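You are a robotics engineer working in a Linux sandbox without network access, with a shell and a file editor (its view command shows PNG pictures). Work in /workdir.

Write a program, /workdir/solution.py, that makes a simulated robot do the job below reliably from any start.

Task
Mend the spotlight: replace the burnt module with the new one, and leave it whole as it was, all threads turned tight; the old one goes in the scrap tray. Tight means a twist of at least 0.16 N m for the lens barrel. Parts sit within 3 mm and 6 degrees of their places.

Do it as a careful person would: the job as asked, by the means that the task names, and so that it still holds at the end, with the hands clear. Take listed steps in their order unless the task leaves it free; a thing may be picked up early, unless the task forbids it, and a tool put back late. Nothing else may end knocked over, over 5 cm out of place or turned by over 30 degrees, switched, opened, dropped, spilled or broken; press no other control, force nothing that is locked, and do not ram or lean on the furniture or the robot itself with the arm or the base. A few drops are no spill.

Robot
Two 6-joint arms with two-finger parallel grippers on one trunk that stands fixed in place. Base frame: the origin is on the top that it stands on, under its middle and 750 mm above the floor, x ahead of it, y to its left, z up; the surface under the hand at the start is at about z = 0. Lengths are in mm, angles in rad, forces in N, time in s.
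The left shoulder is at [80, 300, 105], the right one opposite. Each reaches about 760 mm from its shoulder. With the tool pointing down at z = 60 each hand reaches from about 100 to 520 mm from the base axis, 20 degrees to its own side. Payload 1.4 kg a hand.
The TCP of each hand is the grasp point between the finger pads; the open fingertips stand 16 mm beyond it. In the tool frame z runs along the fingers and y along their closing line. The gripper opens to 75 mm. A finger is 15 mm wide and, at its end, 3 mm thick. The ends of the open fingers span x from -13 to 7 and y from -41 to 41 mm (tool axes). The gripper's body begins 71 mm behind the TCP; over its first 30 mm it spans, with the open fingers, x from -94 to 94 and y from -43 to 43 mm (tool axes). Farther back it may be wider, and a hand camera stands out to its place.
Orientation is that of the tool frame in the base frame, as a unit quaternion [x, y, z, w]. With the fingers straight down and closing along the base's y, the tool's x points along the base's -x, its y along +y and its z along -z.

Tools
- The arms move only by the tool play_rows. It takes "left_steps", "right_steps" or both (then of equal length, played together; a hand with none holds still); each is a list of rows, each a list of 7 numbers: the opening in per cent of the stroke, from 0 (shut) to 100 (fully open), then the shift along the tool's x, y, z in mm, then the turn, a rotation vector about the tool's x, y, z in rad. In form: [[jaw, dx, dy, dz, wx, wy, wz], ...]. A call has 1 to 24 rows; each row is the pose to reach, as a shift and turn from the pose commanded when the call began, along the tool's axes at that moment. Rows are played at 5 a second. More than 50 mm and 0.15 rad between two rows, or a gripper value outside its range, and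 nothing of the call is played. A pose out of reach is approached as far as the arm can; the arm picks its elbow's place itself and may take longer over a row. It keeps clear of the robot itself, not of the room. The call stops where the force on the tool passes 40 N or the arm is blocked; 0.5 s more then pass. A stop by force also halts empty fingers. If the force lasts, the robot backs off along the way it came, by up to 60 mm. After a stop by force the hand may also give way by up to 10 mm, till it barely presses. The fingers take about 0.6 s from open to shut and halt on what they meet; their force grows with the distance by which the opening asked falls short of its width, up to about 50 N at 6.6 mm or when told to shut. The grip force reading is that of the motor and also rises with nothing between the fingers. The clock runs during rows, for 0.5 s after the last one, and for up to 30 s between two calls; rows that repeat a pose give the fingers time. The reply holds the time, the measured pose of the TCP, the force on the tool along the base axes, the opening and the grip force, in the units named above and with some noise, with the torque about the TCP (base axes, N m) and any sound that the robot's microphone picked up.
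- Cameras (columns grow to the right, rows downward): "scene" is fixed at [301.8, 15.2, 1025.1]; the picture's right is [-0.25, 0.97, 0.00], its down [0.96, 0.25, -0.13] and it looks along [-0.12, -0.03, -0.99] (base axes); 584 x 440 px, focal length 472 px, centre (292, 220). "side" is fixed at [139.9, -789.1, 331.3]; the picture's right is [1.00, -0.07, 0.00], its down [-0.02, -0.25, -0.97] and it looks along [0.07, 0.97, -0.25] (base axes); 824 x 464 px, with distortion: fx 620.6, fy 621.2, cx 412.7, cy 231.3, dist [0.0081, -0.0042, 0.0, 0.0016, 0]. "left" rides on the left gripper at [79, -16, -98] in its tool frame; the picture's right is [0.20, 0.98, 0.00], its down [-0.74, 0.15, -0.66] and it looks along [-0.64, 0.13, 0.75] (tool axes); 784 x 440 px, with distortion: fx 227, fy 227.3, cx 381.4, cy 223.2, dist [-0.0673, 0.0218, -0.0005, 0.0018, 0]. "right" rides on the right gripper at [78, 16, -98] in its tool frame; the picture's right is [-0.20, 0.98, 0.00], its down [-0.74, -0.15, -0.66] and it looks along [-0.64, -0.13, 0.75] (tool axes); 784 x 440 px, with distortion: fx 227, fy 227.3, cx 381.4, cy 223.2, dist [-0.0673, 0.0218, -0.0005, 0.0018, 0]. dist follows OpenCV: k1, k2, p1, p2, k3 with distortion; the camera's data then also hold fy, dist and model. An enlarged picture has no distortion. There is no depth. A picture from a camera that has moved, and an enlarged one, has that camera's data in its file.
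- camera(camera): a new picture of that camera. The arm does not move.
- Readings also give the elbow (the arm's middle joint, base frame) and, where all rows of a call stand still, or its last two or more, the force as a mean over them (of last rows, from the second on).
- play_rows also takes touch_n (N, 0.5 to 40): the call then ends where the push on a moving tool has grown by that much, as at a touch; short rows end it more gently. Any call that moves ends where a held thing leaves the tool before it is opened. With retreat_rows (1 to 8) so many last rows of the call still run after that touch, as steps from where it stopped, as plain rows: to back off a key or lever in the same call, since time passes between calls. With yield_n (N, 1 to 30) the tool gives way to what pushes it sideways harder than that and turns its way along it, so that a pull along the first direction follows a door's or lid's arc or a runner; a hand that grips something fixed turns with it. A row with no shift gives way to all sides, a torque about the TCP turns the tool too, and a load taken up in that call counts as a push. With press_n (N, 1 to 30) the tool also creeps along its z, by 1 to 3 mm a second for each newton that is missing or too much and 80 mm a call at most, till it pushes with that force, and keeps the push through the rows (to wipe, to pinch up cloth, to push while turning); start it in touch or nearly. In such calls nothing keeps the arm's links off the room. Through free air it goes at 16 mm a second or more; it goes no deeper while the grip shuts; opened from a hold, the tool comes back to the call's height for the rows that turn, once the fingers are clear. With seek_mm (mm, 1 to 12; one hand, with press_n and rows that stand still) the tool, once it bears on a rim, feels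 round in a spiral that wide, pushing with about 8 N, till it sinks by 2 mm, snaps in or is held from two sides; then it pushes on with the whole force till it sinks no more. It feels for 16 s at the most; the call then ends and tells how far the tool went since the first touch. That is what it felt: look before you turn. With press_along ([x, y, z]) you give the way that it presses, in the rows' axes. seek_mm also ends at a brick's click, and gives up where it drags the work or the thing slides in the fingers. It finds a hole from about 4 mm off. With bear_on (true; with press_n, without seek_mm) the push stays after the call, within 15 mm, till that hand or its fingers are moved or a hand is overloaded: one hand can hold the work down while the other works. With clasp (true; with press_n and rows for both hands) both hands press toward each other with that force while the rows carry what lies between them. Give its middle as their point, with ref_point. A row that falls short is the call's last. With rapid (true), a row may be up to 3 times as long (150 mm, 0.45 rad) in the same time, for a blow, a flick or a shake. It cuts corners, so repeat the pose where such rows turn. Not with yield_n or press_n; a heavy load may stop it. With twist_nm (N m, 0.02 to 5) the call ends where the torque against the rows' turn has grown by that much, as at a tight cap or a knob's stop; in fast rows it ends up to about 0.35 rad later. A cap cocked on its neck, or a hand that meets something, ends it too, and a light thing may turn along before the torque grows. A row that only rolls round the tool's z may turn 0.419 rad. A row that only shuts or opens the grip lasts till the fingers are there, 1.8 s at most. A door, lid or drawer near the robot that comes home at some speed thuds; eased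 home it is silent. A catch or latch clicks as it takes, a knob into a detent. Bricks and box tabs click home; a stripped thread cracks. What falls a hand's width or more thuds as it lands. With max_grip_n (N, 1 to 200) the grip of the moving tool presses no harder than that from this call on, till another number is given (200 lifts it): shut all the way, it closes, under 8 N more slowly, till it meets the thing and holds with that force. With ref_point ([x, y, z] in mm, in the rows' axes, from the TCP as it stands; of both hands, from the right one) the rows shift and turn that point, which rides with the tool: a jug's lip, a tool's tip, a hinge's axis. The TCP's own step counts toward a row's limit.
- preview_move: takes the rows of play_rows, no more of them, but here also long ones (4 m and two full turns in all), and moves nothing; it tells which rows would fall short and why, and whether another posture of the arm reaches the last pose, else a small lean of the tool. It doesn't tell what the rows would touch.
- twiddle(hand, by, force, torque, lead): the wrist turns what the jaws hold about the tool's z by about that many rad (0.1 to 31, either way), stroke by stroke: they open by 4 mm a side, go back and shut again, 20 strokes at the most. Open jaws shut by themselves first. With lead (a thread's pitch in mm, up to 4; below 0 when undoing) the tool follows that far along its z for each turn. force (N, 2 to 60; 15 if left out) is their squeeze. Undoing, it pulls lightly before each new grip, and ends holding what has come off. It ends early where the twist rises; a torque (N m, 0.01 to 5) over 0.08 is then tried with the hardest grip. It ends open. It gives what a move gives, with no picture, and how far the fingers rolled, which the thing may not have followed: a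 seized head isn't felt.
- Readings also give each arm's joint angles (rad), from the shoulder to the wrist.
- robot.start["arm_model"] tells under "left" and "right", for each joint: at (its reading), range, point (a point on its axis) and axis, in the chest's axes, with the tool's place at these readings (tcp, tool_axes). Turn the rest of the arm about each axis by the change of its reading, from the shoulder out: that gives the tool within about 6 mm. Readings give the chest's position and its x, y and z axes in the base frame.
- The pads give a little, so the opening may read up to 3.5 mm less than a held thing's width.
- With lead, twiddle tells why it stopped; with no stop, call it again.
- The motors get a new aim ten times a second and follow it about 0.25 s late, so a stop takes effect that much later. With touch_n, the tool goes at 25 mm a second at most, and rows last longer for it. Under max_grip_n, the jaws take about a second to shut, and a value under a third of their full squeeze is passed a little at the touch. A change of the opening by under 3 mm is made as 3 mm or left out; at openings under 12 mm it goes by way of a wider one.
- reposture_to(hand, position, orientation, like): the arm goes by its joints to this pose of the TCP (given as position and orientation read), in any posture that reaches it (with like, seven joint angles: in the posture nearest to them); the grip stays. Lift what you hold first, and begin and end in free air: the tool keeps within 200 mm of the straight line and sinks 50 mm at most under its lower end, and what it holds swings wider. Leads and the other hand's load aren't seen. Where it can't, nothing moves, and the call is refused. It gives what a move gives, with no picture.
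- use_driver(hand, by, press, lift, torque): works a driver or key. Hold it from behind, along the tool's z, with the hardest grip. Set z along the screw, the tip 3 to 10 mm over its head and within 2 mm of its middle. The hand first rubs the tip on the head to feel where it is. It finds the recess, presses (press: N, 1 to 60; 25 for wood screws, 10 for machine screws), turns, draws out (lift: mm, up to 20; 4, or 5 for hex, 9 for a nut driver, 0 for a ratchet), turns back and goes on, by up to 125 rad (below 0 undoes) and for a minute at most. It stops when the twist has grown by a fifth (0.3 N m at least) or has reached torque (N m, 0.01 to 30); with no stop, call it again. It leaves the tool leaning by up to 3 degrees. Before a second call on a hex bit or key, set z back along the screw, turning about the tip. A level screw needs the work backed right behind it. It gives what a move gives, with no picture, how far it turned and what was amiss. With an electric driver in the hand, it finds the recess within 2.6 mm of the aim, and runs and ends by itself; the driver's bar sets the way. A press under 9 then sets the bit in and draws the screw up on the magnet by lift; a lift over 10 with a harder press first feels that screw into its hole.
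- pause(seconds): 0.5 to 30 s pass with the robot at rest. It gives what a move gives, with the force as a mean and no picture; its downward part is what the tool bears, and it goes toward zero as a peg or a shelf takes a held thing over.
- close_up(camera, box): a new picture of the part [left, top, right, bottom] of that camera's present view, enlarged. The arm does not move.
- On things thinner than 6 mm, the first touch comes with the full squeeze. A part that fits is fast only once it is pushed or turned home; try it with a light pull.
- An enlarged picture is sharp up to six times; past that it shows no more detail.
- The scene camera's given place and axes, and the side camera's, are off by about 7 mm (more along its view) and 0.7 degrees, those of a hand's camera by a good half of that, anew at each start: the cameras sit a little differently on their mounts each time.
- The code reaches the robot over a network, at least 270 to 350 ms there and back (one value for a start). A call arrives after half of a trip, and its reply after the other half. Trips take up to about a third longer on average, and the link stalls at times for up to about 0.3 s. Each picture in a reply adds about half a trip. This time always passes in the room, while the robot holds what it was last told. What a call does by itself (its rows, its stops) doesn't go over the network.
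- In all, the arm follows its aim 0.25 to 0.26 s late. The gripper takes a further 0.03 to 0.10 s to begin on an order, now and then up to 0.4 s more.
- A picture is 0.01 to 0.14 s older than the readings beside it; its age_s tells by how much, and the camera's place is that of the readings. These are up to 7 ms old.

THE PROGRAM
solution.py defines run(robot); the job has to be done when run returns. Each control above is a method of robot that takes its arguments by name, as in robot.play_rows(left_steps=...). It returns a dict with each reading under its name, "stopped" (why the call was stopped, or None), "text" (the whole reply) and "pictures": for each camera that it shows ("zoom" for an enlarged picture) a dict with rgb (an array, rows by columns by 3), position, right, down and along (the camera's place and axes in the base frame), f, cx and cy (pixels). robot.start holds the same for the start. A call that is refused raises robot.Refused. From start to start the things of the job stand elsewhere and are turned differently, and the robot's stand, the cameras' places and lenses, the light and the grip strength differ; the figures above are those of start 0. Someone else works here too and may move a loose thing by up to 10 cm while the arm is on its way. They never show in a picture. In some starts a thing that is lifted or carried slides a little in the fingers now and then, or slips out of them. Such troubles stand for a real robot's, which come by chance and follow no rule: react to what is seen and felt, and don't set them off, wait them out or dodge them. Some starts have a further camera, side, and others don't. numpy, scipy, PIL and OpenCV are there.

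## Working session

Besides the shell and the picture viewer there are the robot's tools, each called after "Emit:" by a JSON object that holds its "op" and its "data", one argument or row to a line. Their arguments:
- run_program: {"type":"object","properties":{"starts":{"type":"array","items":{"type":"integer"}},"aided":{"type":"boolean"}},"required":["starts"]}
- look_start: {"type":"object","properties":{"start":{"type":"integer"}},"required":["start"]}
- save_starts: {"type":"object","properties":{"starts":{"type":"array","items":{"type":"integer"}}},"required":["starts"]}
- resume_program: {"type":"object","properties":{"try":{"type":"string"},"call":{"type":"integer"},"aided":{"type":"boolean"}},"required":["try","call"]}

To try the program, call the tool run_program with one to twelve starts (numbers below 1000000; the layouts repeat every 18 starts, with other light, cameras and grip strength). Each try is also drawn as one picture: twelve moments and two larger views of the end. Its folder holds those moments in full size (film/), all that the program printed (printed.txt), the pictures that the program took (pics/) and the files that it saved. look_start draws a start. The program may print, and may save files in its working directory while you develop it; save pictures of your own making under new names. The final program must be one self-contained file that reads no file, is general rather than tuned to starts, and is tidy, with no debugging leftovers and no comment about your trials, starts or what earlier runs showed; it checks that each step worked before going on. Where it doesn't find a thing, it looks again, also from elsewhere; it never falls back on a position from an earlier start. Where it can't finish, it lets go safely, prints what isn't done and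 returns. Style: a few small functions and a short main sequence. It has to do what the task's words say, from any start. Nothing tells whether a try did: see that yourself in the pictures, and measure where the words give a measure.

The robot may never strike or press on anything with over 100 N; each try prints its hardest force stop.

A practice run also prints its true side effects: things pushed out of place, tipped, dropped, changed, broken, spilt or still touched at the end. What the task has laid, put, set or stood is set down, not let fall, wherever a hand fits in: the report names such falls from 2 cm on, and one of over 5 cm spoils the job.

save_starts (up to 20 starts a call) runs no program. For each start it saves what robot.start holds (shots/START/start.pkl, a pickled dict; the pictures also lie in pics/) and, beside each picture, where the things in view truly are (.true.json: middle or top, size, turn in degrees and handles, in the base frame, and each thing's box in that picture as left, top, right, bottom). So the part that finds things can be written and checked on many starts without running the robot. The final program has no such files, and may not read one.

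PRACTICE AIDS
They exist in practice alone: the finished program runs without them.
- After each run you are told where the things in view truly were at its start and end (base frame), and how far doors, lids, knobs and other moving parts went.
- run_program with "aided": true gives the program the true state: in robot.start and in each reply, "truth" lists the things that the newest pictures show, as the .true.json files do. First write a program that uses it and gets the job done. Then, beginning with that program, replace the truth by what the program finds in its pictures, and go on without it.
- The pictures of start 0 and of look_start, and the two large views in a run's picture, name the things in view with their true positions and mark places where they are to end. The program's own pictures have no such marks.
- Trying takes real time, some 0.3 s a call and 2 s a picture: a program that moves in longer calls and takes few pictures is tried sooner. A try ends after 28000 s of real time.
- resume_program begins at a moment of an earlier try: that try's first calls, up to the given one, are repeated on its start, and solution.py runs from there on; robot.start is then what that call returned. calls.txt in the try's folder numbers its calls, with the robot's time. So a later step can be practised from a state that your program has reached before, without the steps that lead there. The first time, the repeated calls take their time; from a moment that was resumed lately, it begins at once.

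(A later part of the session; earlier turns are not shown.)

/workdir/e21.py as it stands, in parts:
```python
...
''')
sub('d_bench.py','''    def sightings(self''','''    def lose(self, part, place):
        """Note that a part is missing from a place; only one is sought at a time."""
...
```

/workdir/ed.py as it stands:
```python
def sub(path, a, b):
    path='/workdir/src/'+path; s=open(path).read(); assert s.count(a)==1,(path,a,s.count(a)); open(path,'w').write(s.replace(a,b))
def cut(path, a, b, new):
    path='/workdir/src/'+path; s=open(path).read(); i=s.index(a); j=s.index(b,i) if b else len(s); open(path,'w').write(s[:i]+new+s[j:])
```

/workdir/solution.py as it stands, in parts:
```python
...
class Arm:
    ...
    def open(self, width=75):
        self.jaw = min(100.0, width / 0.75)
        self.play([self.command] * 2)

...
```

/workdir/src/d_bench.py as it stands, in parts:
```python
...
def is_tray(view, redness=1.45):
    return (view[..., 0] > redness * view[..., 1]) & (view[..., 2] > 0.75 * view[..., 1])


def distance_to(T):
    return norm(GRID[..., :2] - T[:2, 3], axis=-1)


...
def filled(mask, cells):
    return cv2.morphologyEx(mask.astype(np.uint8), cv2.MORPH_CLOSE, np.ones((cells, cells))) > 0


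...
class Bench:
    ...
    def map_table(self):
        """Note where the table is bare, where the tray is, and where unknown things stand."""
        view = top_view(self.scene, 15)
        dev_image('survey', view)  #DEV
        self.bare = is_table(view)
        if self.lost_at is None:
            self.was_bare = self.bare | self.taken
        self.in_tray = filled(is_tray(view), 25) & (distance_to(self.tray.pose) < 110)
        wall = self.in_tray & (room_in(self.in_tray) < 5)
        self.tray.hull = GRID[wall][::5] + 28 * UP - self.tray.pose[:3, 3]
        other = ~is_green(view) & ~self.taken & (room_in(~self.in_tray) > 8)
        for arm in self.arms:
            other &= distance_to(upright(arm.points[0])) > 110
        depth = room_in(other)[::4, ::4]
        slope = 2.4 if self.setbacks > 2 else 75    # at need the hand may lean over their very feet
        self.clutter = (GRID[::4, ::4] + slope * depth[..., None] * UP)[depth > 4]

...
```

View /workdir/v/a.png

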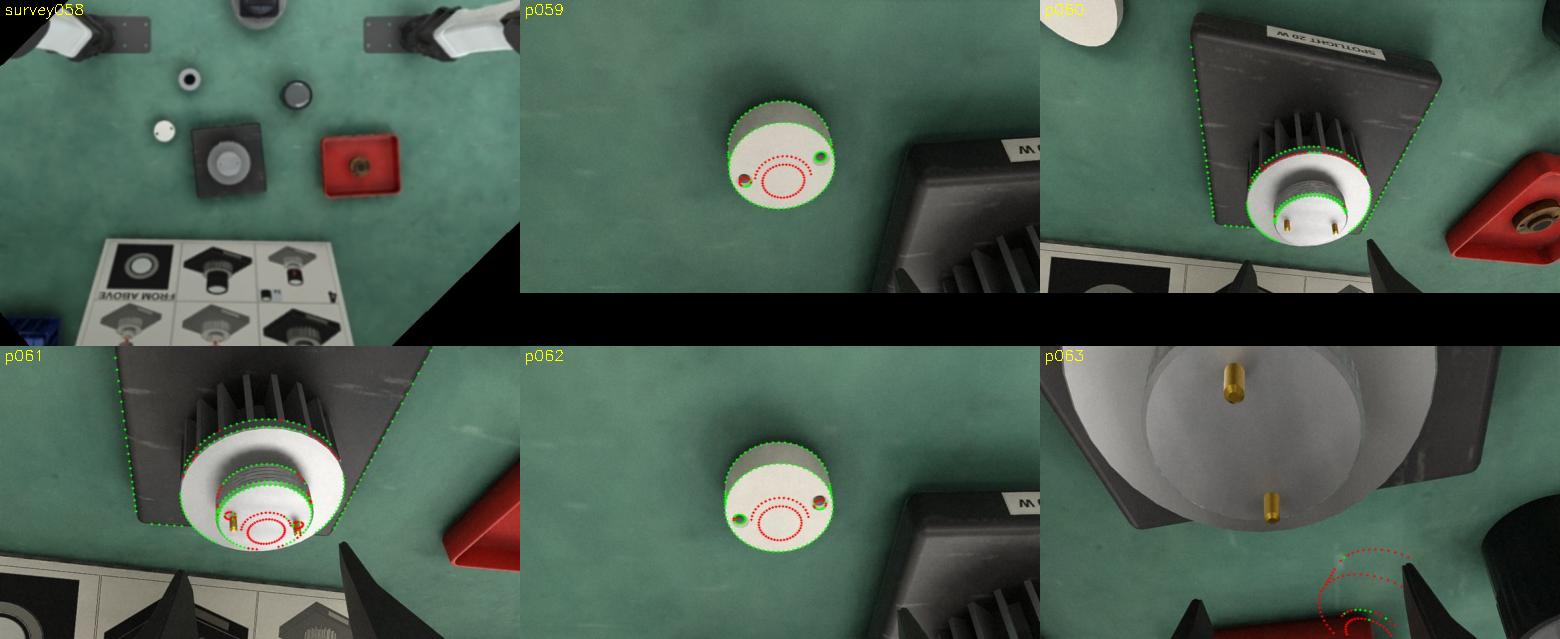

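```bash
cd /workdir; sed -n 560,604p runs/061_start71/dev.txt | grep -v "find " | cut -c1-230; echo; sed -n 685,699p runs/061_start71/dev.txt | cut -c1-230;  sed -n 795,808p runs/061_start71/dev.txt | cut -c1-230
```

```text
[109 1031s]    play l 2  p [422.4 144.5  39. ] lag [-0.8  0.8 -0.8] [-0.1  0.2  0.2] F [-0.1, -0.7, 0.0] Mz 0.02 open 70.6
[109 1033s]    play l 5  p [422.5 144.3  78.4] lag [-0.7  1.   9.5] [-0.2 -1.1  0.2] F [-0.1, 0.8, -0.7] Mz -0.01 open 70.6
[110 1033s] see lens barrel 0.52 [ 17.8  -7.7 -26.2] [-1.3 -6.1 -1.3]  TRUE [440.0, 150.0] yaw -21.0 tilt 90 z -9.0
[111 1033s] see lens barrel 0.87 [20.  -8.2  2.1] [-0.5 -5.7 -1.2]  TRUE [440.0, 150.0] yaw -21.0 tilt 90 z -9.0
[111 1033s] plan lens barrel [(-0.1, 'left', -100, 30)]
[111 1036s]    play l 2  p [422.7 144.5  79.1] lag [-0.9  0.8  8.8] [-0.2 -1.   0.2] F [0.5, 0.6, -0.7] Mz -0.02 open 74.9
[111 1042s]    play l 24  p [435.5 146.1 134.3] lag [-1.7 -0.8  5.3] [-0.7 -0.8  0. ] F [1.3, -0.4, 1.5] Mz 0.02 open 74.9
[111 1046s]    play l 17  p [444.3 143.1  92.5] lag [-1.2  2.  -4.8] [-0.3  0.5  0.3] F [0.3, -0.4, 1.3] Mz 0.0 open 74.9
[112 1046s] see lens barrel 0.78 [ 2.4  3.4 -0.9] [-0.3 -0.   0.4]  TRUE [440.0, 150.0] yaw -21.0 tilt 90 z -9.0
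[112 1051s]    play l 9  p [448.6 157.7  68. ] lag [-1.7  1.2 -4.9] [-0.4  0.9  0.4] F [0.2, -0.2, 0.4] Mz 0.0 open 74.9
[113 1051s] see lens barrel 0.83 [ 0.1 -0.5 -0.3] [-0.   0.   0.1]  TRUE [440.0, 150.0] yaw -21.0 tilt 90 z -9.0
[113 1056s]    play l 12  p [449.2 156.6  29.1] lag [-2.8  1.2 -6.2] [-0.5  1.2  0.6] F [0.0, 0.1, 0.9] Mz 0.0 open 74.9
[114 1056s] see lens barrel 0.73 [-0.5 -1.4  0.2] [-0.1  0.  -0. ]  TRUE [440.0, 150.0] yaw -21.0 tilt 90 z -9.0
[114 1060s]    play l 5  p [448.8 155.7  23.7] lag [-3.7  0.7 -5.8] [-0.4  1.   0.6] F [0.4, -0.1, 0.8] Mz -0.04 open 74.9
[114 1061s]    play l 2  p [449.  155.3  23.1] lag [-2.1  0.7 -2.3] [-0.2  0.5  0.5] F [0.1, -0.5, 0.5] Mz 0.0 open 74.9
[114 1063s]    play l 2 {'max_grip_n': 25} p [448.8 154.9  22.4] lag [-1.9  1.1 -1.6] [-0.1  0.5  0.5] F [-0.9, 0.6, 0.9] Mz 0.0 open 53.0
[114 1066s]    play l 9  p [449.5 154.5  73.2] lag [-0.8  0.3 13.2] [-0.4 -1.5  0.2] F [1.5, -1.3, -1.7] Mz 0.03 open 53.0
[114 1072s]    play l 23  p [427.6 164.8  94.3] lag [ 0.  -0.   5.6] [-0.  -1.2  1. ] F [1.8, -0.2, 0.0] Mz 0.01 open 53.0
[114 1076s]    play l 24  p [421.4 144.3  96.7] lag [-0.   1.7 -0. ] [-19.   13.8  18.8] F [-2.3, 0.9, -1.1] Mz -0.04 open 53.0 left hand out of reach, approached as far as the arm can: row 19 (row 19: joint 4 at its end (1 is at 
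[114 1076s] TROUBLE the left arm did not get where it was sent
[114 1084s]    play l 24  p [275.2 -65.1 190.3] lag [-4.4 -2.8 -1.6] [ 0.3 -0.5 -1.5] F [-1.1, 2.3, -3.1] Mz 0.03 open 53.0
[114 1086s]    play l 4  p [274.2 -66.8  95.5] lag [-3.4 -1.   4.5] [-1.2 -1.2 -1.5] F [0.9, -1.2, 0.0] Mz -0.01 open 53.0
[114 1090s]    play l 24  p [254.4 -79.1 101.8] lag [-0.1  0.9 -5.3] [ 1.1 31.3 47.2] F [-1.8, 3.4, -1.2] Mz 0.02 open 53.0 left hand out of reach, approached as far as the arm can: row 13 (row 13: joint 4 at its end (1 is at the 
[114 1090s] TROUBLE the left arm did not get where it was sent
[114 1097s]    play l 24  p [315.8 253.9 183.8] lag [4.4 1.2 4.8] [-0.7 -1.2 -0.5] F [0.5, -0.2, -1.3] Mz 0.03 open 53.0
[114 1101s]    play l 16  p [255.8 468.2 162.5] lag [ 3.2 -1.  -2.6] [-0.6 -0.  -0.6] F [-0.4, -0.3, -0.9] Mz 0.02 open 53.0
[114 1107s]    play r 19  p [ 290.3 -228.9  179.1] lag [-0.7 -0.5  0.6] [0.9 0.6 0.2] F [0.4, 0.1, -0.1] Mz -0.01 open 54.2
[115 1112s]    play r 20  p [ 263.  -466.5  164.8] lag [-4.  -1.1 -5.3] [ 0.9  1.7 -0.9] F [-0.7, 0.3, 0.5] Mz 0.02 open 54.2
[115 1118s]    play l 24  p [159.2  35.8 184.6] lag [ 0.4 -4.3  4.2] [-1.2 -0.9 -0.3] F [1.0, 1.4, -2.0] Mz -0.01 open 53.0
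[115 1121s]    play l 7  p [187.9 -48.6 102.1] lag [ 1.3  0.9 -2.1] [-0.4 -0.6 -0.2] F [-0.4, -0.2, 0.0] Mz -0.05 open 53.0
[115 1126s]    play l 24  p [170.5 -57.   98.5] lag [-0.4  1.3 -1.5] [-0.1  0.7 -0.4] F [-1.2, 0.6, -0.7] Mz 0.01 open 53.0
[115 1128s]    play l 3  p [171.1 -56.7  97.1] lag [-1.   0.9 -1.7] [-0.   1.  -0.3] F [-0.6, 0.9, -1.2] Mz 0.0 open 53.0
[115 1128s]    miss [-1.6  0.7 -1.9] [-0.   1.1 -0.3]
[115 1133s]    play l 24 {'touch_n': 5} p [170.9 -56.5  49.3] lag [ -0.9   0.9 -24.2] [ 0.1  0.6 -0.6] F [-0.4, 0.3, 0.9] Mz 0.0 open 53.0 stopped in row 21 (left hand): the force on the tool changed by as much as was asked; the c
[115 1134s]    play l 2  p [171.2 -56.3  49.4] lag [-0.4 -0.2 -0.1] [-0.  -0.1 -0.1] F [-0.6, 0.5, 0.7] Mz 0.02 open 70.2
[115 1136s]    play l 5  p [171.3 -55.1  89.2] lag [-0.3 -1.6  9.8] [-1.3 -1.  -0. ] F [0.2, -0.9, -0.6] Mz -0.02 open 70.2
[116 1136s] see lens barrel 0.84 [ 0.   9.6 -0.1] [ 1.2 -0.4  0.3]  TRUE [192.0, -34.0] yaw 53.0 tilt 180 z 0.0
[116 1140s]    play l 24  p [170.3 -54.1  97. ] lag [-19.8  59.9  42.5] [ -2.5 -33.7 -42.1] F [-0.1, -0.4, 0.0] Mz 0.0 open 70.2 left hand out of reach, approached as far as the arm can: row 5 (row 5: joint 4 at its end (1 is at t
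[116 1140s] TROUBLE the left arm did not get where it was sent
[116 1143s]    play l 2  p [170.3 -53.9  97.4] lag [ 0.  -0.2 -0.4] [0.  0.1 0.4] F [-0.2, 1.2, 0.0] Mz 0.06 open 74.9
[116 1149s]    play l 24  p [207.7  83.  136.8] lag [2.6 1.5 2.9] [-0.7 -0.5  0.7] F [-0.1, 0.9, -1.3] Mz 0.02 open 74.9

[136 1325s]    play r 18  p [368.1 -59.6  91.6] lag [-0.4  0.4 -2.4] [-0.4 -0.2  0.3] F [0.3, -0.1, 0.9] Mz -0.02 open 74.9
[137 1325s] see lens barrel 0.83 [ 2.6 -0.9 -2.5] [-0.5  0.7 -0.1]  TRUE [361.0, -49.0] yaw 36.0 tilt 90 z -8.0
[137 1329s]    play r 8  p [373.4 -66.   70.4] lag [ 1.  -1.  -4.4] [-0.5 -0.1  0.4] F [-0.6, 0.1, 0.9] Mz 0.01 open 74.9
[138 1329s] see lens barrel 0.80 [ 0.1 -0.8  0.4] [-0.   0.1 -0.2]  TRUE [361.0, -49.0] yaw 36.0 tilt 90 z -8.0
[138 1334s]    play r 12  p [376.  -68.1  28. ] lag [-0.3 -1.2 -3.2] [-0.7 -0.1  0.3] F [-0.3, -0.7, 0.8] Mz -0.01 open 74.9
[139 1334s] see lens barrel 0.81 [-0.8  0.4 -0.1] [-0.1 -0.  -0. ]  TRUE [361.0, -49.0] yaw 36.0 tilt 90 z -8.0
[139 1337s]    play r 4  p [375.4 -66.8  26.5] lag [-1.3 -2.1 -4.6] [-0.9  0.   0.2] F [0.5, -0.4, 0.1] Mz 0.0 open 74.9
[139 1339s]    play r 2  p [374.5 -67.1  25. ] lag [-1.1 -2.5 -4.1] [-0.9  0.1  0.1] F [-0.1, 0.1, 0.3] Mz 0.03 open 74.9
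[139 1340s]    play r 2  p [375.1 -68.1  24.8] lag [-1.1 -0.2 -1.9] [-0.6 -0.1  0.2] F [-0.6, -0.1, -0.6] Mz 0.02 open 74.9
[139 1342s]    play r 2 {'max_grip_n': 25} p [374.6 -67.7  24.4] lag [-0.6 -0.6 -1.5] [-0.6 -0.2  0.1] F [-1.5, 0.0, 0.5] Mz 0.03 open 53.8
[139 1345s]    play r 9  p [374.1 -68.3  75.2] lag [ 0.6  0.5 12.3] [ 0.9 -1.5 -0.1] F [-1.6, 0.1, -2.0] Mz 0.04 open 53.8
[139 1350s]    play r 23  p [370.1 -69.8  94.2] lag [-0.   2.2  5.5] [ 0.  -1.9  0. ] F [0.4, 1.3, -1.1] Mz 0.02 open 53.8
[139 1355s]    play r 24  p [359.4 -49.6  96.9] lag [ 1.4 -2.2  0.7] [ 15.6  20.2 -20.4] F [-1.0, -0.5, -1.2] Mz 0.01 open 53.8 right hand out of reach, approached as far as the arm can: row 18 (row 18: joint 4 at its end (1 is at
[139 1355s] TROUBLE the right arm did not get where it was sent
[139 1362s]    play r 24  p [ 311.8 -236.6  184.6] lag [3.  0.1 3.6] [ 0.3 -1.3  0.8] F [1.0, 1.3, -0.4] Mz -0.02 open 53.8
[163 1574s]    play r 3  p [388.  -87.   21.9] lag [-0.8 -1.3 -0.6] [-0.2  0.3 -0.1] F [-1.2, -0.5, -0.3] Mz 0.03 open 74.9
[163 1576s]    play r 3  p [388.4 -87.3  22.8] lag [-0.4 -0.9  0.6] [-0.1  0.1 -0. ] F [0.2, -0.1, -0.5] Mz 0.0 open 74.9
[163 1577s]    play r 3  p [388.6 -87.3  22.9] lag [-0.1 -0.6  2.1] [-0.1 -0.   0.1] F [0.0, 0.1, 0.4] Mz 0.0 open 74.9
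[163 1579s]    play r 3  p [388.5 -87.2  23. ] lag [ 0.3 -0.4  3.4] [-0.  -0.2  0.1] F [-0.5, -0.4, 0.7] Mz 0.0 open 74.9
[163 1580s]    play r 2  p [388.6 -87.7  23. ] lag [0.7 0.4 4.8] [ 0.  -0.4  0.2] F [-2.0, 0.0, -0.8] Mz 0.02 open 74.9
[163 1581s]    play r 3  p [389.7 -86.4  24.9] lag [-0.1 -0.3  4.3] [-0.  -0.4  0.2] F [0.1, -0.2, -0.6] Mz -0.03 open 74.9
[163 1583s]    play r 2  p [390.  -86.6  24.8] lag [-0.3  0.   2.3] [-0.  -0.2  0.1] F [-0.2, -0.8, 0.1] Mz -0.03 open 74.9
[163 1585s]    play r 2 {'max_grip_n': 25} p [390.2 -86.4  25. ] lag [-0.5 -0.2  2.1] [-0.1 -0.1  0. ] F [0.0, 0.1, -0.6] Mz 0.0 open 53.0
[163 1587s]    play r 8  p [389.8 -87.7  75.6] lag [ 0.5  1.2 12.3] [ 0.5 -1.1  0.1] F [-0.4, -0.7, -1.3] Mz -0.04 open 53.0
[163 1593s]    play r 24  p [368.7 -70.1 121.9] lag [1.4 2.6 7.4] [ 0.4 -1.5 -0.1] F [2.0, 0.9, 0.2] Mz -0.03 open 53.0
[163 1594s]    play r 2  p [367.4 -70.1  91.8] lag [2.7 2.5 7.9] [ 0.3 -1.4 -0.2] F [1.7, 1.5, -0.4] Mz 0.0 open 53.0
[163 1599s]    play r 24  p [358.5 -51.7  96.3] lag [ 1.4 -0.8  1.6] [ 16.   20.4 -20.2] F [-2.5, -2.1, -2.1] Mz 0.06 open 53.0 right hand out of reach, approached as far as the arm can: row 18 (row 18: joint 4 at its end (1 is at
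[163 1599s] TROUBLE the right arm did not get where it was sent
[163 1606s]    play r 24  p [ 313.1 -234.8  186.4] lag [ 1.3 -2.1  1.9] [ 0.5 -1.2  0.8] F [1.1, 1.6, 0.6] Mz -0.03 open 53.0
```

```bash
cd /workdir; cat > /tmp/p.py <<'E'
from ed import *
sub('d_bench.py','''        if self.lost_at is None:
            self.was_bare = self.bare | self.taken
        self.in_tray = filled(is_tray(view), 25) & (distance_to(self.tray.pose) < 110)
''','''        self.in_tray = filled(is_tray(view), 25) & (distance_to(self.tray.pose) < 110)
        if self.lost_at is None:
            self.was_bare = (self.bare | self.taken) & ~self.in_tray
''')
E
PYTHONPATH=/workdir python3 /tmp/p.py; cat build.sh; ./build.sh final; awk 'length>104{print FILENAME": "FNR}' solution.py; grep -n -i "dev\|FORCE_PULL\|truth\|open(\"" solution.py | head; python3 -m pyflakes solution.py 2>/dev/null; python3 -c "import ast;ast.parse(open('solution.py').read())"; wc -l solution.py; diff old/final_056.py solution.py; cp solution.py old/final_062.py; cp -r src old/src_062
```

```text
#!/bin/bash
# build.sh dev|final
cd /workdir
if [ "$1" = final ]; then cat src/[a-y]_*.py | grep -v '#DEV' > solution.py; else cat src/*.py > solution.py; fi
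python3 -m py_compile solution.py && wc -l solution.py
1425 solution.py
1425 solution.py
461c461,464
<         return self.play(self.line(self.command, end, step) + [end], **options)
---
>         stopped = self.play(self.line(self.command, end, step) + [end], **options)
>         if self.command[2, 3] < self.reading[2, 3] - 14:
>             raise Trouble(f"something is in the way of the {self.side} hand")
>         return stopped
470,471d472
<             if self.command[2, 3] < self.reading[2, 3] - 14:
<                 raise Trouble(f"something is in the way of the {self.side} hand")
678a680,682
>     def middle(self):
>         return apply(self.pose, self.height / 2 * UP)
> 
747a752
>         """Where a thing is. A loose part that does not show is left to a closer look."""
751c756,758
<         if thing in self.loose and not self.held:
---
>         if thing not in self.loose or thing.pose is None:
>             raise Trouble(f"the {thing.name} is not in sight")
>         if not (self.held or thing.fallen):
753c760
<         raise Trouble(f"the {thing.name} is not in sight")
---
>         return thing.pose
756c763
<         """Find all the things anew."""
---
>         """Find all the things anew, but for parts that lie askew: those take a close look."""
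771,772c778,781
<             part.pose = self.locate(part, find_part, part, self.taken)
<             self.taken |= distance_to(part.pose) < part.radius + 0.3 * part.height + 4
---
>             if not self.askew(part):
>                 part.pose = self.locate(part, find_part, part, self.taken)
>             if part in self.loose:
>                 self.taken |= distance_to(upright(part.middle())) < part.radius + 0.3 * part.height + 4
781,782d789
<         if self.lost_at is None:
<             self.was_bare = self.bare
783a791,792
>         if self.lost_at is None:
>             self.was_bare = (self.bare | self.taken) & ~self.in_tray
795a805,809
>     def askew(self, part):
>         """Has a loose part tipped, or landed on the foot plate?"""
>         return part.fallen and (tilt_of(part.pose) > 0.15
>                                 or square_reach(part.middle(), self.body.pose) < 70)
> 
880a895,907
>     def open_ground(self, part, arm, lean):
>         """A pose for the hand to lay a part down from a grip by its ends, so that it can then be
>         taken along its axis."""
>         height = self.clear_height(part)
>         for place in self.free_spots([arm]):
>             point = place[:3, 3] + part.radius * UP
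>             for side in (-1, 1):
>                 heading = arm.bearing(place) + side
>                 if min(self.ease(arm, point, heading, lean, height),
>                        self.ease(arm, point, heading - side * np.pi / 2, LEANS[1], height)) > 0.3:
>                     return hand_pose(point, heading, lean)
>         return None
> 
994,995c1021,1022
<         hull = apply(part.pose, part.hull)
<         point = np.r_[hull[:, :2].mean(0), max(*hull[:, 2], self.barrel.height - 6) + FINGER_REACH + 18]
---
>         top = max(*apply(part.pose, part.hull)[:, 2], self.barrel.height - 6)
>         point = np.r_[part.middle()[:2], top + FINGER_REACH + 18]
1004c1031
<     def reach_for(self, part, arm, heading, lean):
---
>     def reach_for(self, part, arm, heading, lean, by_ends=False):
1007,1008c1034,1038
<         goal = lambda rise: hand_pose(apply(part.pose, part.grip_z * UP) + rise * UP, heading, lean)
<         for rise in (part.height - part.grip_z + FINGER_REACH + 6, 4):
---
>         if by_ends:
>             arm.open(part.height + 20)
>         grip_z = part.height / 2 if by_ends else part.grip_z
>         goal = lambda rise: hand_pose(apply(part.pose, grip_z * UP) + rise * UP, heading, lean)
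>         for rise in (part.height - grip_z + FINGER_REACH + 6, 4):
1289c1319
<         """Find a missing part, and pick it up if it has tipped or has landed on the foot plate."""
---
>         """Find a missing part; take it off if it sits crooked on the spotlight."""
1302d1331
<         on_plate = not self.on_body(part.pose) and square_reach(part.pose[:3, 3], self.body.pose) < 70
1305,1306c1334
<         self.clutter = self.clutter[norm(self.clutter[:, :2] - place[:2, 3], axis=1) > 55]
<         if on_plate or tilt_of(part.pose) > 0.15:
---
>         elif tilt_of(part.pose) > 0.15:
1308a1337,1366
>     def pull_out(self, part):
>         """Take a lying part by its two ends, and lay it down where the fingers fit round it."""
>         across, height = np.arctan2(part.pose[0, 2], -part.pose[1, 2]), self.clear_height(part)
>         ways = [(self.ease(arm, part.middle(), heading, lean, height), arm, heading, lean)
>                 for arm in self.arms for heading in (across, across + np.pi) for lean in LEANS]
>         ease, arm, heading, lean = max(ways, key=itemgetter(0))
>         goal = self.open_ground(part, arm, lean)
>         if ease <= 0 or goal is None or tilt_of(part.pose) < LYING:
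>             self.make_room(part)
>             raise Trouble(f"no hand can get at the {part.name}")
>         self.reach_for(part, arm, heading, lean, by_ends=True)
>         arm.shut(part.grip_n)
>         if abs(arm.opening - part.height) > 6:
>             raise Trouble(f"the fingers did not close on the {part.name}")
>         grasp = inv(arm.where()) @ part.pose
>         arm.travel(upright(25 * UP) @ goal, height)
>         arm.shift(-60 * UP, 3, touch_n=5)
>         part.pose = part.settled(arm.where() @ grasp)
>         arm.open(part.height + 20)
>         arm.shift(60 * UP)
>         self.observe(part)
> 
>     def retrieve(self, part):
>         """Pick up a part that lies askew, from more open ground if need be."""
>         try:
>             self.plan(part)
>         except Trouble:
>             self.pull_out(part)
>         self.take(part)
> 
1317,1318c1375,1376
<         """Empty the hand, and make sure where everything is."""
<         if not self.held or self.setbacks > 1:
---
>         """Empty the hand, make sure where everything is, and stand up what lies askew."""
>         if self.held and self.setbacks > 1:
1320,1322c1378
<         while self.held or self.lost_at is not None:
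<             if not self.held:
<                 self.seek(self.stack[-1])
---
>         for _ in range(12):
1325a1382,1388
>             if self.lost_at is not None:
>                 self.seek(self.stack[-1])
>             elif any(map(self.askew, self.loose)):
>                 self.retrieve(next(filter(self.askew, self.loose)))
>             else:
>                 return
>         raise Trouble("the parts do not stay where they are put")
```

Emit:
{"op": "run_program", "data": {
  "starts": [224,225,226,227,228,229,230,231,232,233,234,235]
}}

```text
start 224: the program ran to its end; ended at 921 s after 460 calls; force stops 0; side effects: none; picture: runs/062_start224/film.png
truly, at the start (base frame, mm): spotlight body middle [295.0, -54.0, 41.0], turned -84.0 degrees; new module middle [283.0, -182.0, 9.0], turned 130.0 degrees; reflector cup middle [295.0, -54.0, 96.0], turned -84.0 degrees; lens barrel middle [295.0, -54.0, 91.0], turned -84.0 degrees; burnt module middle [295.0, -54.0, 83.0], turned -84.0 degrees; scrap top [305.0, 190.0, 4.0], turned -87.0 degrees; scrap tray middle [305.0, 190.0, 14.0], turned -87.0 degrees; leaflet middle [543.0, -75.0, 133.0], turned -91.0 degrees; blue tote middle [675.0, -500.0, 50.0], turned -91.0 degrees
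truly, at the end (base frame, mm): spotlight body middle [295.0, -54.0, 41.0], turned -84.0 degrees; new module middle [295.0, -54.0, 83.0], turned -84.0 degrees; reflector cup middle [296.0, -54.0, 96.0], turned -132.0 degrees; lens barrel middle [295.0, -54.0, 91.0], turned -124.0 degrees; burnt module middle [312.0, 198.0, 13.0], turned -67.0 degrees; scrap top [305.0, 190.0, 4.0], turned -87.0 degrees; scrap tray middle [305.0, 190.0, 14.0], turned -87.0 degrees; blue tote middle [675.0, -500.0, 50.0], turned -91.0 degrees
Setback: the part slipped from the right hand
Setback: the new module is not where it should be
Setback: the reflector cup slid in the fingers
Setback: the part slipped from the right hand
Setback: the part slipped from the right hand

start 225: the program ran to its end; ended at 739 s after 366 calls; force stops 0; side effects: none; picture: runs/062_start225/film.png
truly, at the start (base frame, mm): spotlight body middle [181.0, -90.0, 41.0], turned -67.0 degrees; new module middle [369.0, -83.0, 9.0], turned 133.0 degrees; reflector cup middle [181.0, -90.0, 96.0], turned -67.0 degrees; lens barrel middle [181.0, -90.0, 91.0], turned -67.0 degrees; burnt module middle [181.0, -90.0, 83.0], turned -67.0 degrees; scrap top [305.0, 190.0, 4.0], turned -87.0 degrees; scrap tray middle [305.0, 190.0, 14.0], turned -87.0 degrees; leaflet middle [607.0, 60.0, 133.0], turned -107.0 degrees; blue tote middle [675.0, -500.0, 50.0], turned -91.0 degrees
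truly, at the end (base frame, mm): spotlight body middle [182.0, -90.0, 41.0], turned -67.0 degrees; new module middle [182.0, -89.0, 83.0], turned 113.0 degrees; reflector cup middle [182.0, -89.0, 96.0], turned -66.0 degrees; lens barrel middle [182.0, -90.0, 91.0], turned -119.0 degrees; burnt module middle [307.0, 192.0, 13.0], turned -19.0 degrees; scrap top [305.0, 190.0, 4.0], turned -87.0 degrees; scrap tray middle [305.0, 190.0, 14.0], turned -87.0 degrees; blue tote middle [675.0, -500.0, 50.0], turned -91.0 degrees

start 226: the program ran to its end; ended at 748 s after 356 calls; force stops 0; side effects: none; picture: runs/062_start226/film.png
truly, at the start (base frame, mm): spotlight body middle [339.0, -89.0, 41.0], turned -59.0 degrees; new module middle [405.0, -239.0, 9.0], turned -118.0 degrees; reflector cup middle [339.0, -89.0, 96.0], turned -59.0 degrees; lens barrel middle [339.0, -89.0, 91.0], turned -59.0 degrees; burnt module middle [339.0, -89.0, 83.0], turned -59.0 degrees; scrap top [305.0, 190.0, 4.0], turned -87.0 degrees; scrap tray middle [305.0, 190.0, 14.0], turned -87.0 degrees; leaflet middle [594.0, -67.0, 133.0], turned -99.0 degrees; blue tote middle [675.0, -500.0, 50.0], turned -91.0 degrees
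truly, at the end (base frame, mm): spotlight body middle [339.0, -89.0, 41.0], turned -59.0 degrees; new module middle [338.0, -89.0, 83.0], turned 121.0 degrees; reflector cup middle [338.0, -89.0, 96.0], turned -83.0 degrees; lens barrel middle [339.0, -89.0, 91.0], turned -102.0 degrees; burnt module middle [309.0, 190.0, 13.0], turned -31.0 degrees; scrap top [305.0, 190.0, 4.0], turned -87.0 degrees; scrap tray middle [305.0, 190.0, 14.0], turned -87.0 degrees; blue tote middle [675.0, -500.0, 50.0], turned -91.0 degrees
Setback: the part slipped from the right hand

start 227: the program ran to its end; ended at 735 s after 370 calls; force stops 0; side effects: none; picture: runs/062_start227/film.png
truly, at the start (base frame, mm): spotlight body middle [214.0, 9.0, 41.0], turned -105.0 degrees; new module middle [383.0, -103.0, 9.0], turned -104.0 degrees; reflector cup middle [214.0, 9.0, 96.0], turned -105.0 degrees; lens barrel middle [214.0, 9.0, 91.0], turned -105.0 degrees; burnt module middle [214.0, 9.0, 83.0], turned -105.0 degrees; scrap top [305.0, 190.0, 4.0], turned -87.0 degrees; scrap tray middle [305.0, 190.0, 14.0], turned -87.0 degrees; leaflet middle [602.0, 56.0, 133.0], turned -99.0 degrees; blue tote middle [675.0, -500.0, 50.0], turned -91.0 degrees
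truly, at the end (base frame, mm): spotlight body middle [214.0, 9.0, 41.0], turned -105.0 degrees; new module middle [214.0, 10.0, 83.0], turned -105.0 degrees; reflector cup middle [213.0, 10.0, 96.0], turned -106.0 degrees; lens barrel middle [214.0, 9.0, 91.0], turned -142.0 degrees; burnt module middle [305.0, 192.0, 13.0], turned -64.0 degrees; scrap top [305.0, 190.0, 4.0], turned -87.0 degrees; scrap tray middle [305.0, 190.0, 14.0], turned -87.0 degrees; blue tote middle [675.0, -500.0, 50.0], turned -91.0 degrees

start 228: the program ran to its end; ended at 825 s after 412 calls; force stops 0; side effects: none; picture: runs/062_start228/film.png
truly, at the start (base frame, mm): spotlight body middle [294.0, 62.0, 41.0], turned -14.0 degrees; new module middle [216.0, -159.0, 9.0], turned 75.0 degrees; reflector cup middle [294.0, 62.0, 96.0], turned -14.0 degrees; lens barrel middle [294.0, 62.0, 91.0], turned -14.0 degrees; burnt module middle [294.0, 62.0, 83.0], turned -14.0 degrees; scrap top [255.0, 290.0, 4.0], turned -87.0 degrees; scrap tray middle [255.0, 290.0, 14.0], turned -87.0 degrees; blue tote middle [625.0, -400.0, 50.0], turned -91.0 degrees; leaflet middle [626.0, -7.0, 133.0], turned -83.0 degrees
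truly, at the end (base frame, mm): spotlight body middle [295.0, 62.0, 41.0], turned -14.0 degrees; new module middle [295.0, 62.0, 83.0], turned 166.0 degrees; reflector cup middle [295.0, 63.0, 96.0], turned -49.0 degrees; lens barrel middle [295.0, 62.0, 91.0], turned -60.0 degrees; burnt module middle [255.0, 287.0, 13.0], turned 117.0 degrees; scrap top [255.0, 290.0, 4.0], turned -87.0 degrees; scrap tray middle [255.0, 290.0, 14.0], turned -87.0 degrees; blue tote middle [625.0, -400.0, 50.0], turned -91.0 degrees
Setback: the part slipped from the right hand

start 229: the program ran to its end; ended at 774 s after 368 calls; force stops 0; side effects: none; picture: runs/062_start229/film.png
truly, at the start (base frame, mm): spotlight body middle [303.0, -106.0, 41.0], turned -71.0 degrees; new module middle [451.0, -112.0, 9.0], turned -143.0 degrees; reflector cup middle [303.0, -106.0, 96.0], turned -71.0 degrees; lens barrel middle [303.0, -106.0, 91.0], turned -71.0 degrees; burnt module middle [303.0, -106.0, 83.0], turned -71.0 degrees; scrap top [305.0, 90.0, 4.0], turned -87.0 degrees; scrap tray middle [305.0, 90.0, 14.0], turned -87.0 degrees; leaflet middle [640.0, -152.0, 133.0], turned -94.0 degrees; blue tote middle [675.0, -600.0, 50.0], turned -91.0 degrees
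truly, at the end (base frame, mm): spotlight body middle [303.0, -106.0, 41.0], turned -71.0 degrees; new module middle [303.0, -106.0, 83.0], turned 109.0 degrees; reflector cup middle [302.0, -106.0, 96.0], turned -8.0 degrees; lens barrel middle [303.0, -106.0, 91.0], turned -110.0 degrees; burnt module middle [310.0, 84.0, 13.0], turned -52.0 degrees; scrap top [305.0, 90.0, 4.0], turned -87.0 degrees; scrap tray middle [305.0, 90.0, 14.0], turned -87.0 degrees
Setback: the reflector cup is not where it should be
Setback: the part slipped from the right hand

start 230: the program ran to its end; ended at 727 s after 351 calls; force stops 0; side effects: none; picture: runs/062_start230/film.png
truly, at the start (base frame, mm): spotlight body middle [209.0, 45.0, 41.0], turned -85.0 degrees; new module middle [230.0, -195.0, 9.0], turned 159.0 degrees; reflector cup middle [209.0, 45.0, 96.0], turned -85.0 degrees; lens barrel middle [209.0, 45.0, 91.0], turned -85.0 degrees; burnt module middle [209.0, 45.0, 83.0], turned -85.0 degrees; scrap top [305.0, 290.0, 4.0], turned -87.0 degrees; scrap tray middle [305.0, 290.0, 14.0], turned -87.0 degrees; blue tote middle [675.0, -400.0, 50.0], turned -91.0 degrees; leaflet middle [641.0, 98.0, 133.0], turned -101.0 degrees
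truly, at the end (base frame, mm): spotlight body middle [209.0, 45.0, 41.0], turned -85.0 degrees; new module middle [209.0, 45.0, 83.0], turned -85.0 degrees; reflector cup middle [209.0, 45.0, 96.0], turned -85.0 degrees; lens barrel middle [209.0, 45.0, 91.0], turned -128.0 degrees; burnt module middle [307.0, 293.0, 13.0], turned -29.0 degrees; scrap top [305.0, 290.0, 4.0], turned -87.0 degrees; scrap tray middle [305.0, 290.0, 14.0], turned -87.0 degrees; blue tote middle [675.0, -400.0, 50.0], turned -91.0 degrees

start 231: the program ran to its end; ended at 650 s after 326 calls; force stops 0; side effects: none; picture: runs/062_start231/film.png
truly, at the start (base frame, mm): spotlight body middle [384.0, -144.0, 41.0], turned -164.0 degrees; new module middle [241.0, -182.0, 9.0], turned 99.0 degrees; reflector cup middle [384.0, -144.0, 96.0], turned -164.0 degrees; lens barrel middle [384.0, -144.0, 91.0], turned -164.0 degrees; burnt module middle [384.0, -144.0, 83.0], turned -164.0 degrees; scrap top [305.0, 140.0, 4.0], turned -87.0 degrees; scrap tray middle [305.0, 140.0, 14.0], turned -87.0 degrees; leaflet middle [651.0, -120.0, 133.0], turned -79.0 degrees; blue tote middle [675.0, -550.0, 50.0], turned -91.0 degrees
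truly, at the end (base frame, mm): spotlight body middle [384.0, -144.0, 41.0], turned -164.0 degrees; new module middle [383.0, -144.0, 83.0], turned 16.0 degrees; reflector cup middle [383.0, -144.0, 96.0], turned -165.0 degrees; lens barrel middle [384.0, -144.0, 91.0], turned 158.0 degrees; burnt module middle [306.0, 152.0, 13.0], turned -128.0 degrees; scrap top [305.0, 140.0, 4.0], turned -87.0 degrees; scrap tray middle [305.0, 140.0, 14.0], turned -87.0 degrees; blue tote middle [675.0, -550.0, 50.0], turned -91.0 degrees

start 232: the program ran to its end; ended at 767 s after 378 calls; force stops 0; side effects: none; picture: runs/062_start232/film.png
truly, at the start (base frame, mm): spotlight body middle [359.0, 42.0, 41.0], turned -136.0 degrees; new module middle [250.0, -205.0, 9.0], turned -159.0 degrees; reflector cup middle [359.0, 42.0, 96.0], turned -136.0 degrees; lens barrel middle [359.0, 42.0, 91.0], turned -136.0 degrees; burnt module middle [359.0, 42.0, 83.0], turned -136.0 degrees; scrap top [305.0, 290.0, 4.0], turned -87.0 degrees; scrap tray middle [305.0, 290.0, 14.0], turned -87.0 degrees; blue tote middle [675.0, -400.0, 50.0], turned -91.0 degrees; leaflet middle [669.0, 31.0, 133.0], turned -100.0 degrees
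truly, at the end (base frame, mm): spotlight body middle [359.0, 42.0, 41.0], turned -136.0 degrees; new module middle [358.0, 42.0, 83.0], turned -136.0 degrees; reflector cup middle [358.0, 42.0, 96.0], turned -169.0 degrees; lens barrel middle [359.0, 42.0, 91.0], turned -97.0 degrees; burnt module middle [307.0, 292.0, 13.0], turned -99.0 degrees; scrap top [305.0, 290.0, 4.0], turned -87.0 degrees; scrap tray middle [305.0, 290.0, 14.0], turned -87.0 degrees

start 233: the program ran to its end; ended at 651 s after 317 calls; force stops 0; side effects: none; picture: runs/062_start233/film.png
truly, at the start (base frame, mm): spotlight body middle [286.0, 85.0, 41.0], turned -40.0 degrees; new module middle [441.0, -25.0, 9.0], turned -92.0 degrees; reflector cup middle [286.0, 85.0, 96.0], turned -40.0 degrees; lens barrel middle [286.0, 85.0, 91.0], turned -40.0 degrees; burnt module middle [286.0, 85.0, 83.0], turned -40.0 degrees; scrap top [305.0, 290.0, 4.0], turned -87.0 degrees; scrap tray middle [305.0, 290.0, 14.0], turned -87.0 degrees; blue tote middle [675.0, -400.0, 50.0], turned -91.0 degrees; leaflet middle [667.0, 32.0, 133.0], turned -90.0 degrees
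truly, at the end (base frame, mm): spotlight body middle [286.0, 85.0, 41.0], turned -40.0 degrees; new module middle [286.0, 85.0, 83.0], turned -40.0 degrees; reflector cup middle [286.0, 85.0, 96.0], turned -37.0 degrees; lens barrel middle [286.0, 85.0, 91.0], turned -81.0 degrees; burnt module middle [307.0, 291.0, 13.0], turned 35.0 degrees; scrap top [305.0, 290.0, 4.0], turned -87.0 degrees; scrap tray middle [305.0, 290.0, 14.0], turned -87.0 degrees; blue tote middle [675.0, -400.0, 50.0], turned -91.0 degrees

start 234: the program ran to its end; ended at 704 s after 325 calls; force stops 0; side effects: none; picture: runs/062_start234/film.png
truly, at the start (base frame, mm): spotlight body middle [235.0, 17.0, 41.0], turned -67.0 degrees; new module middle [192.0, -181.0, 9.0], turned -35.0 degrees; reflector cup middle [235.0, 17.0, 96.0], turned -67.0 degrees; lens barrel middle [235.0, 17.0, 91.0], turned -67.0 degrees; burnt module middle [235.0, 17.0, 83.0], turned -67.0 degrees; scrap top [255.0, 290.0, 4.0], turned -87.0 degrees; scrap tray middle [255.0, 290.0, 14.0], turned -87.0 degrees; blue tote middle [625.0, -400.0, 50.0], turned -91.0 degrees; leaflet middle [570.0, 91.0, 133.0], turned -76.0 degrees
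truly, at the end (base frame, mm): spotlight body middle [235.0, 17.0, 41.0], turned -67.0 degrees; new module middle [235.0, 17.0, 83.0], turned -67.0 degrees; reflector cup middle [235.0, 18.0, 96.0], turned -66.0 degrees; lens barrel middle [235.0, 17.0, 91.0], turned -106.0 degrees; burnt module middle [256.0, 289.0, 13.0], turned 47.0 degrees; scrap top [255.0, 290.0, 4.0], turned -87.0 degrees; scrap tray middle [255.0, 290.0, 14.0], turned -87.0 degrees; blue tote middle [625.0, -400.0, 50.0], turned -91.0 degrees

start 235: the program ran to its end; ended at 700 s after 345 calls; force stops 0; side effects: none; picture: runs/062_start235/film.png
truly, at the start (base frame, mm): spotlight body middle [155.0, -66.0, 41.0], turned -50.0 degrees; new module middle [218.0, -205.0, 9.0], turned -7.0 degrees; reflector cup middle [155.0, -66.0, 96.0], turned -50.0 degrees; lens barrel middle [155.0, -66.0, 91.0], turned -50.0 degrees; burnt module middle [155.0, -66.0, 83.0], turned -50.0 degrees; scrap top [205.0, 140.0, 4.0], turned -87.0 degrees; scrap tray middle [205.0, 140.0, 14.0], turned -87.0 degrees; leaflet middle [430.0, -43.0, 133.0], turned -77.0 degrees; blue tote middle [575.0, -550.0, 50.0], turned -91.0 degrees
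truly, at the end (base frame, mm): spotlight body middle [155.0, -66.0, 41.0], turned -50.0 degrees; new module middle [155.0, -65.0, 83.0], turned 130.0 degrees; reflector cup middle [155.0, -65.0, 96.0], turned -49.0 degrees; lens barrel middle [155.0, -66.0, 91.0], turned -86.0 degrees; burnt module middle [207.0, 136.0, 13.0], turned -46.0 degrees; scrap top [205.0, 140.0, 4.0], turned -87.0 degrees; blue tote middle [575.0, -550.0, 50.0], turned -91.0 degrees; scrap tray middle [205.0, 140.0, 14.0], turned -87.0 degrees
```

```bash
cd /workdir; ls runs/062_start232 | head; tail -42 runs/062_start232/calls.txt | cut -c1-260; echo; tail -25 runs/062_start233/calls.txt | cut -c1-260
```

```text
calls.txt
film
film.png
pics
printed.txt
solution.py
337 654.0 s play_rows
338 657.9 s play_rows
339 660.3 s play_rows
340 664.2 s play_rows
341 664.5 s close_up
342 666.1 s play_rows
343 669.9 s play_rows
344 672.4 s play_rows
345 676.2 s play_rows
346 676.5 s close_up
347 678.1 s play_rows
348 682.0 s play_rows
349 684.4 s play_rows
350 690.1 s play_rows
351 695.8 s play_rows
352 698.0 s play_rows
353 698.3 s close_up
354 699.9 s play_rows
355 703.8 s play_rows
356 706.2 s play_rows
357 711.9 s play_rows
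358 717.5 s play_rows
359 719.7 s play_rows
360 720.0 s close_up
361 721.7 s play_rows
362 725.5 s play_rows
363 727.9 s play_rows
364 733.6 s play_rows
365 741.2 s play_rows
366 743.5 s play_rows
367 743.8 s close_up
368 745.4 s play_rows
369 749.2 s play_rows
370 751.7 s play_rows
371 753.4 s play_rows
372 753.7 s close_up
373 755.2 s play_rows
374 756.4 s play_rows
375 757.9 s play_rows
376 763.5 s play_rows
377 766.4 s play_rows
378 766.7 s close_up

293 577.0 s play_rows
294 581.3 s play_rows
295 583.3 s play_rows
296 587.8 s play_rows
297 588.0 s close_up
298 589.6 s play_rows
299 593.9 s play_rows
300 596.2 s play_rows
301 601.9 s play_rows
302 607.5 s play_rows
303 612.1 s play_rows
304 612.4 s close_up
305 614.1 s play_rows
306 618.4 s play_rows
307 620.6 s play_rows
308 626.3 s play_rows
309 632.0 s play_rows
310 637.9 s play_rows
311 638.2 s close_up
312 639.8 s play_rows
313 641.0 s play_rows
314 642.4 s play_rows
315 648.1 s play_rows
316 650.3 s play_rows
317 650.6 s close_up
```

View /workdir/runs/062_start232/film.png

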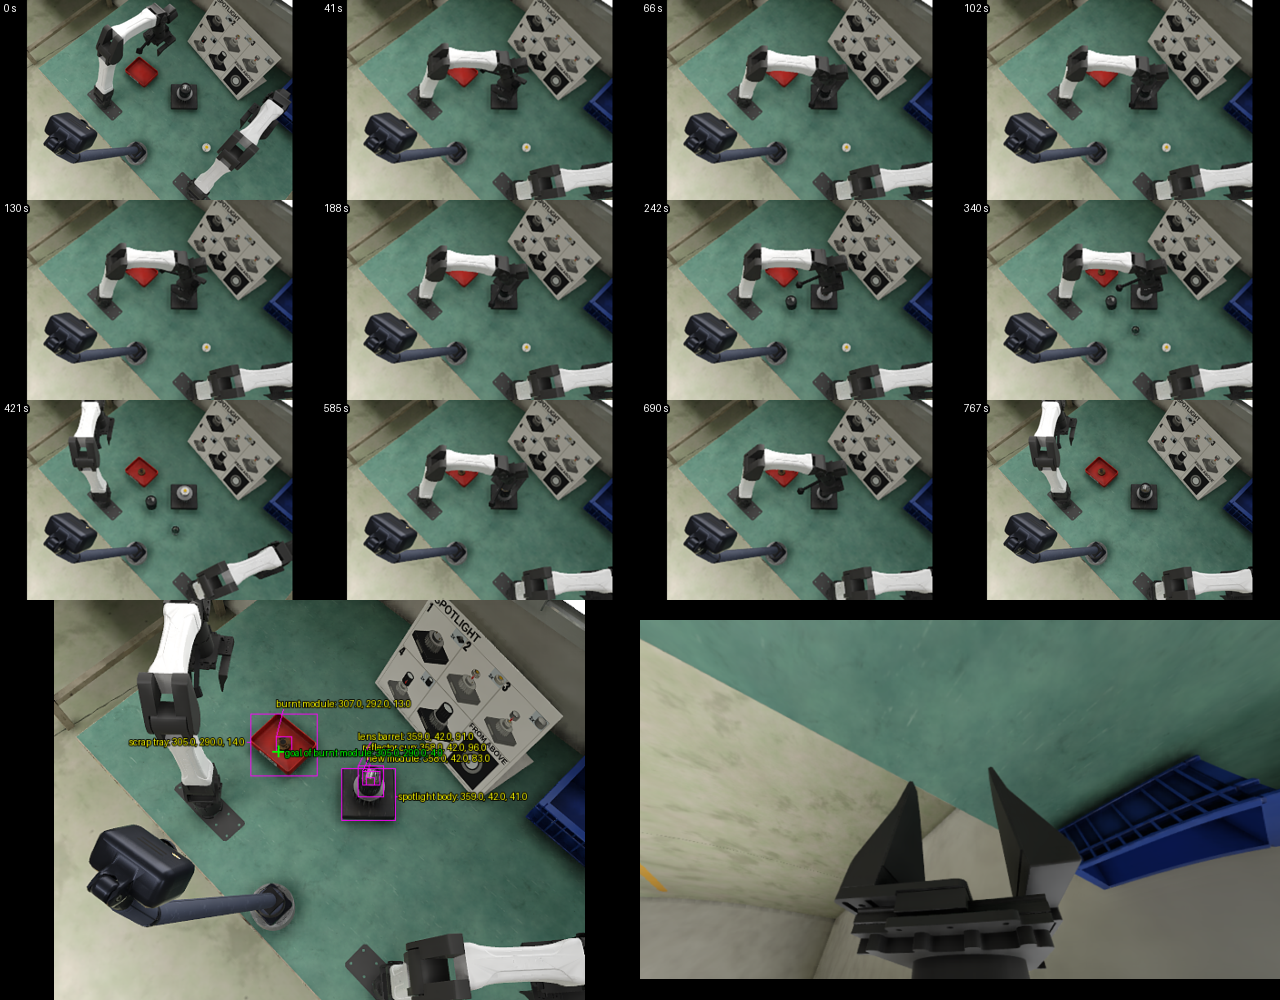

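```bash
cd /workdir; cat src/z_dev.py; cat res.sh; cat exp_tail.py; ls -t e*.py old | head -30; grep -l "Mz" runs/*/dev.txt | wc -l
```

```text
# ================================================================ development only
import re, pickle, traceback, time
np.set_printoptions(suppress=True, linewidth=220, precision=2, legacy='1.25')
D = dict(n=0, log=[], truth={}, last=None, clock=0, calls=0)
def fmt(e): return '%s %s' % (e[:3].round(1), np.degrees(e[3:]).round(1))
def dev(*a):
    with open('dev.txt', 'a') as f: print('[%d %.0fs]' % (D['n'], D['clock']), *a, file=f)
def dev_truth(name):
    t = D['truth'].get(name)
    return '' if t is None else 'TRUE %s yaw %s tilt %s z %s' % (t['centre'][:2], t['yaw'], t['tilt'], t['foot_top_z'][0])
def dev_flush():
    if D['last'] is not None:
        shot, im = D['last']; cv2.imwrite('p%03d.jpg' % D['n'], im, [cv2.IMWRITE_JPEG_QUALITY, 85]); D['last'] = None
def dev_shot(arm, shot, reply):
    dev_flush(); D['n'] += 1; D['last'] = (shot, shot.rgb[:, :, ::-1].copy())
    D['truth'] = {t['name']: t for t in reply.get('truth') or []}
    if KEEP: D['log'].append(dict(n=D['n'], pic=reply['pictures']['zoom'], truth=D['truth'], where=arm.where(), mount=arm.mount, opening=arm.opening, side=arm.side))
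def dev_survey(job, reply):
    if KEEP: D['log'].append(dict(n=-len(D['log']) - 1, pic=reply['pictures']['zoom'], truth={t['name']: t for t in reply.get('truth') or []}, loose=[p.name for p in job.loose]))
FITS = {}
def dev_fit(shot, T, u, good): FITS[T.tobytes()] = u, good
def dev_draw(T, im=None):
    if im is None: im = D['last'][1]
    for p, g in zip(*FITS.get(T.tobytes(), ((), ()))): cv2.circle(im, tuple(int(v) for v in np.clip(p, -9, 2000) * 16), 20, (0, 255, 0) if g else (0, 0, 255), -1, cv2.LINE_AA, 4)
    FITS.clear()
def dev_image(name, view): cv2.imwrite('%s%03d.jpg' % (name, D['n']), np.clip(view[:, :, ::-1], 0, 255).astype(np.uint8))
def dev_play(arm, batch, options):
    r = arm.reply; D['clock'] = r['clock']
    extra = [l for l in r['text'].split('\n') if l and not re.match(r'(left|right)_(pos|ori|for|mom|open|fin|joi|elb|mean)|(left|right) joints allow|chest|clock', l)]
    dev('   play', arm.side[0], len(batch), options or '', 'p', arm.where()[:3, 3].round(1), 'lag', fmt(gap(batch[-1], arm.reading)), 'F', arm.force, 'Mz', arm.twist, 'open', arm.opening, *extra)
KEEP = True
FORCE_PULL = False
_run = run
def run(robot):
    t = time.time()
    try: _run(robot)
    except Exception: print(traceback.format_exc()[-900:])
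    finally:
        dev_flush(); dev('real', time.time() - t)
        if KEEP: pickle.dump(D['log'], open('log.pkl', 'wb'))
RESUME = None
if RESUME:
    _init = Bench.__init__
    def _new(self, robot):
        for c in ('scene', 'left', 'right'): robot.start['pictures'][c] = robot.camera(camera=c)['pictures'][c]
        _init(self, robot); exec(RESUME, globals(), dict(j=self))
    Bench.__init__ = _new
    _attempt = Job.attempt
    def _skip(self, step, part):
        self.skip = getattr(self, 'skip', 0) - 1
        return self.skip >= 0 or _attempt(self, step, part)
    Job.attempt = _skip
#!/bin/bash
# res.sh 'python state code' : dev build that starts from a given state
cd /workdir; ./build.sh dev; python3 - "$1" <<'P'
import sys
s=open('solution.py').read().replace('RESUME = None','RESUME = %r'%sys.argv[1]); open('solution.py','w').write(s)
P

_take_off = Job.take_off
def _spoil(self, part):
    was = part in self.stack
    _take_off(self, part)
    if part is self.barrel and was and not part.fallen:
        part.fallen = True
        dev('SPOIL')
        place = part.pose
        self.take(part, leans=[FAR_FORWARD])
        self.grasp = part.end_for_end(self.grasp)
        self.set_down(upright(place[:3, 3] * [1, 1, 0]))
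        self.lose(part, part.pose)
        raise Trouble('SPOILED')
Job.take_off = _spoil
exp_drop.py
exp_tail.py
e21.py
e20.py
e19.py
e18.py
e17.py
e16.py
e15.py
e14.py
e13.py
e12.py
e11.py
e10.py
e9.py
e8.py
e7.py
e6.py
ed.py
e5.py

old:
src_062
final_062.py
final_056.py
src_052
src_046
src_041
src_039
src_031
185
```

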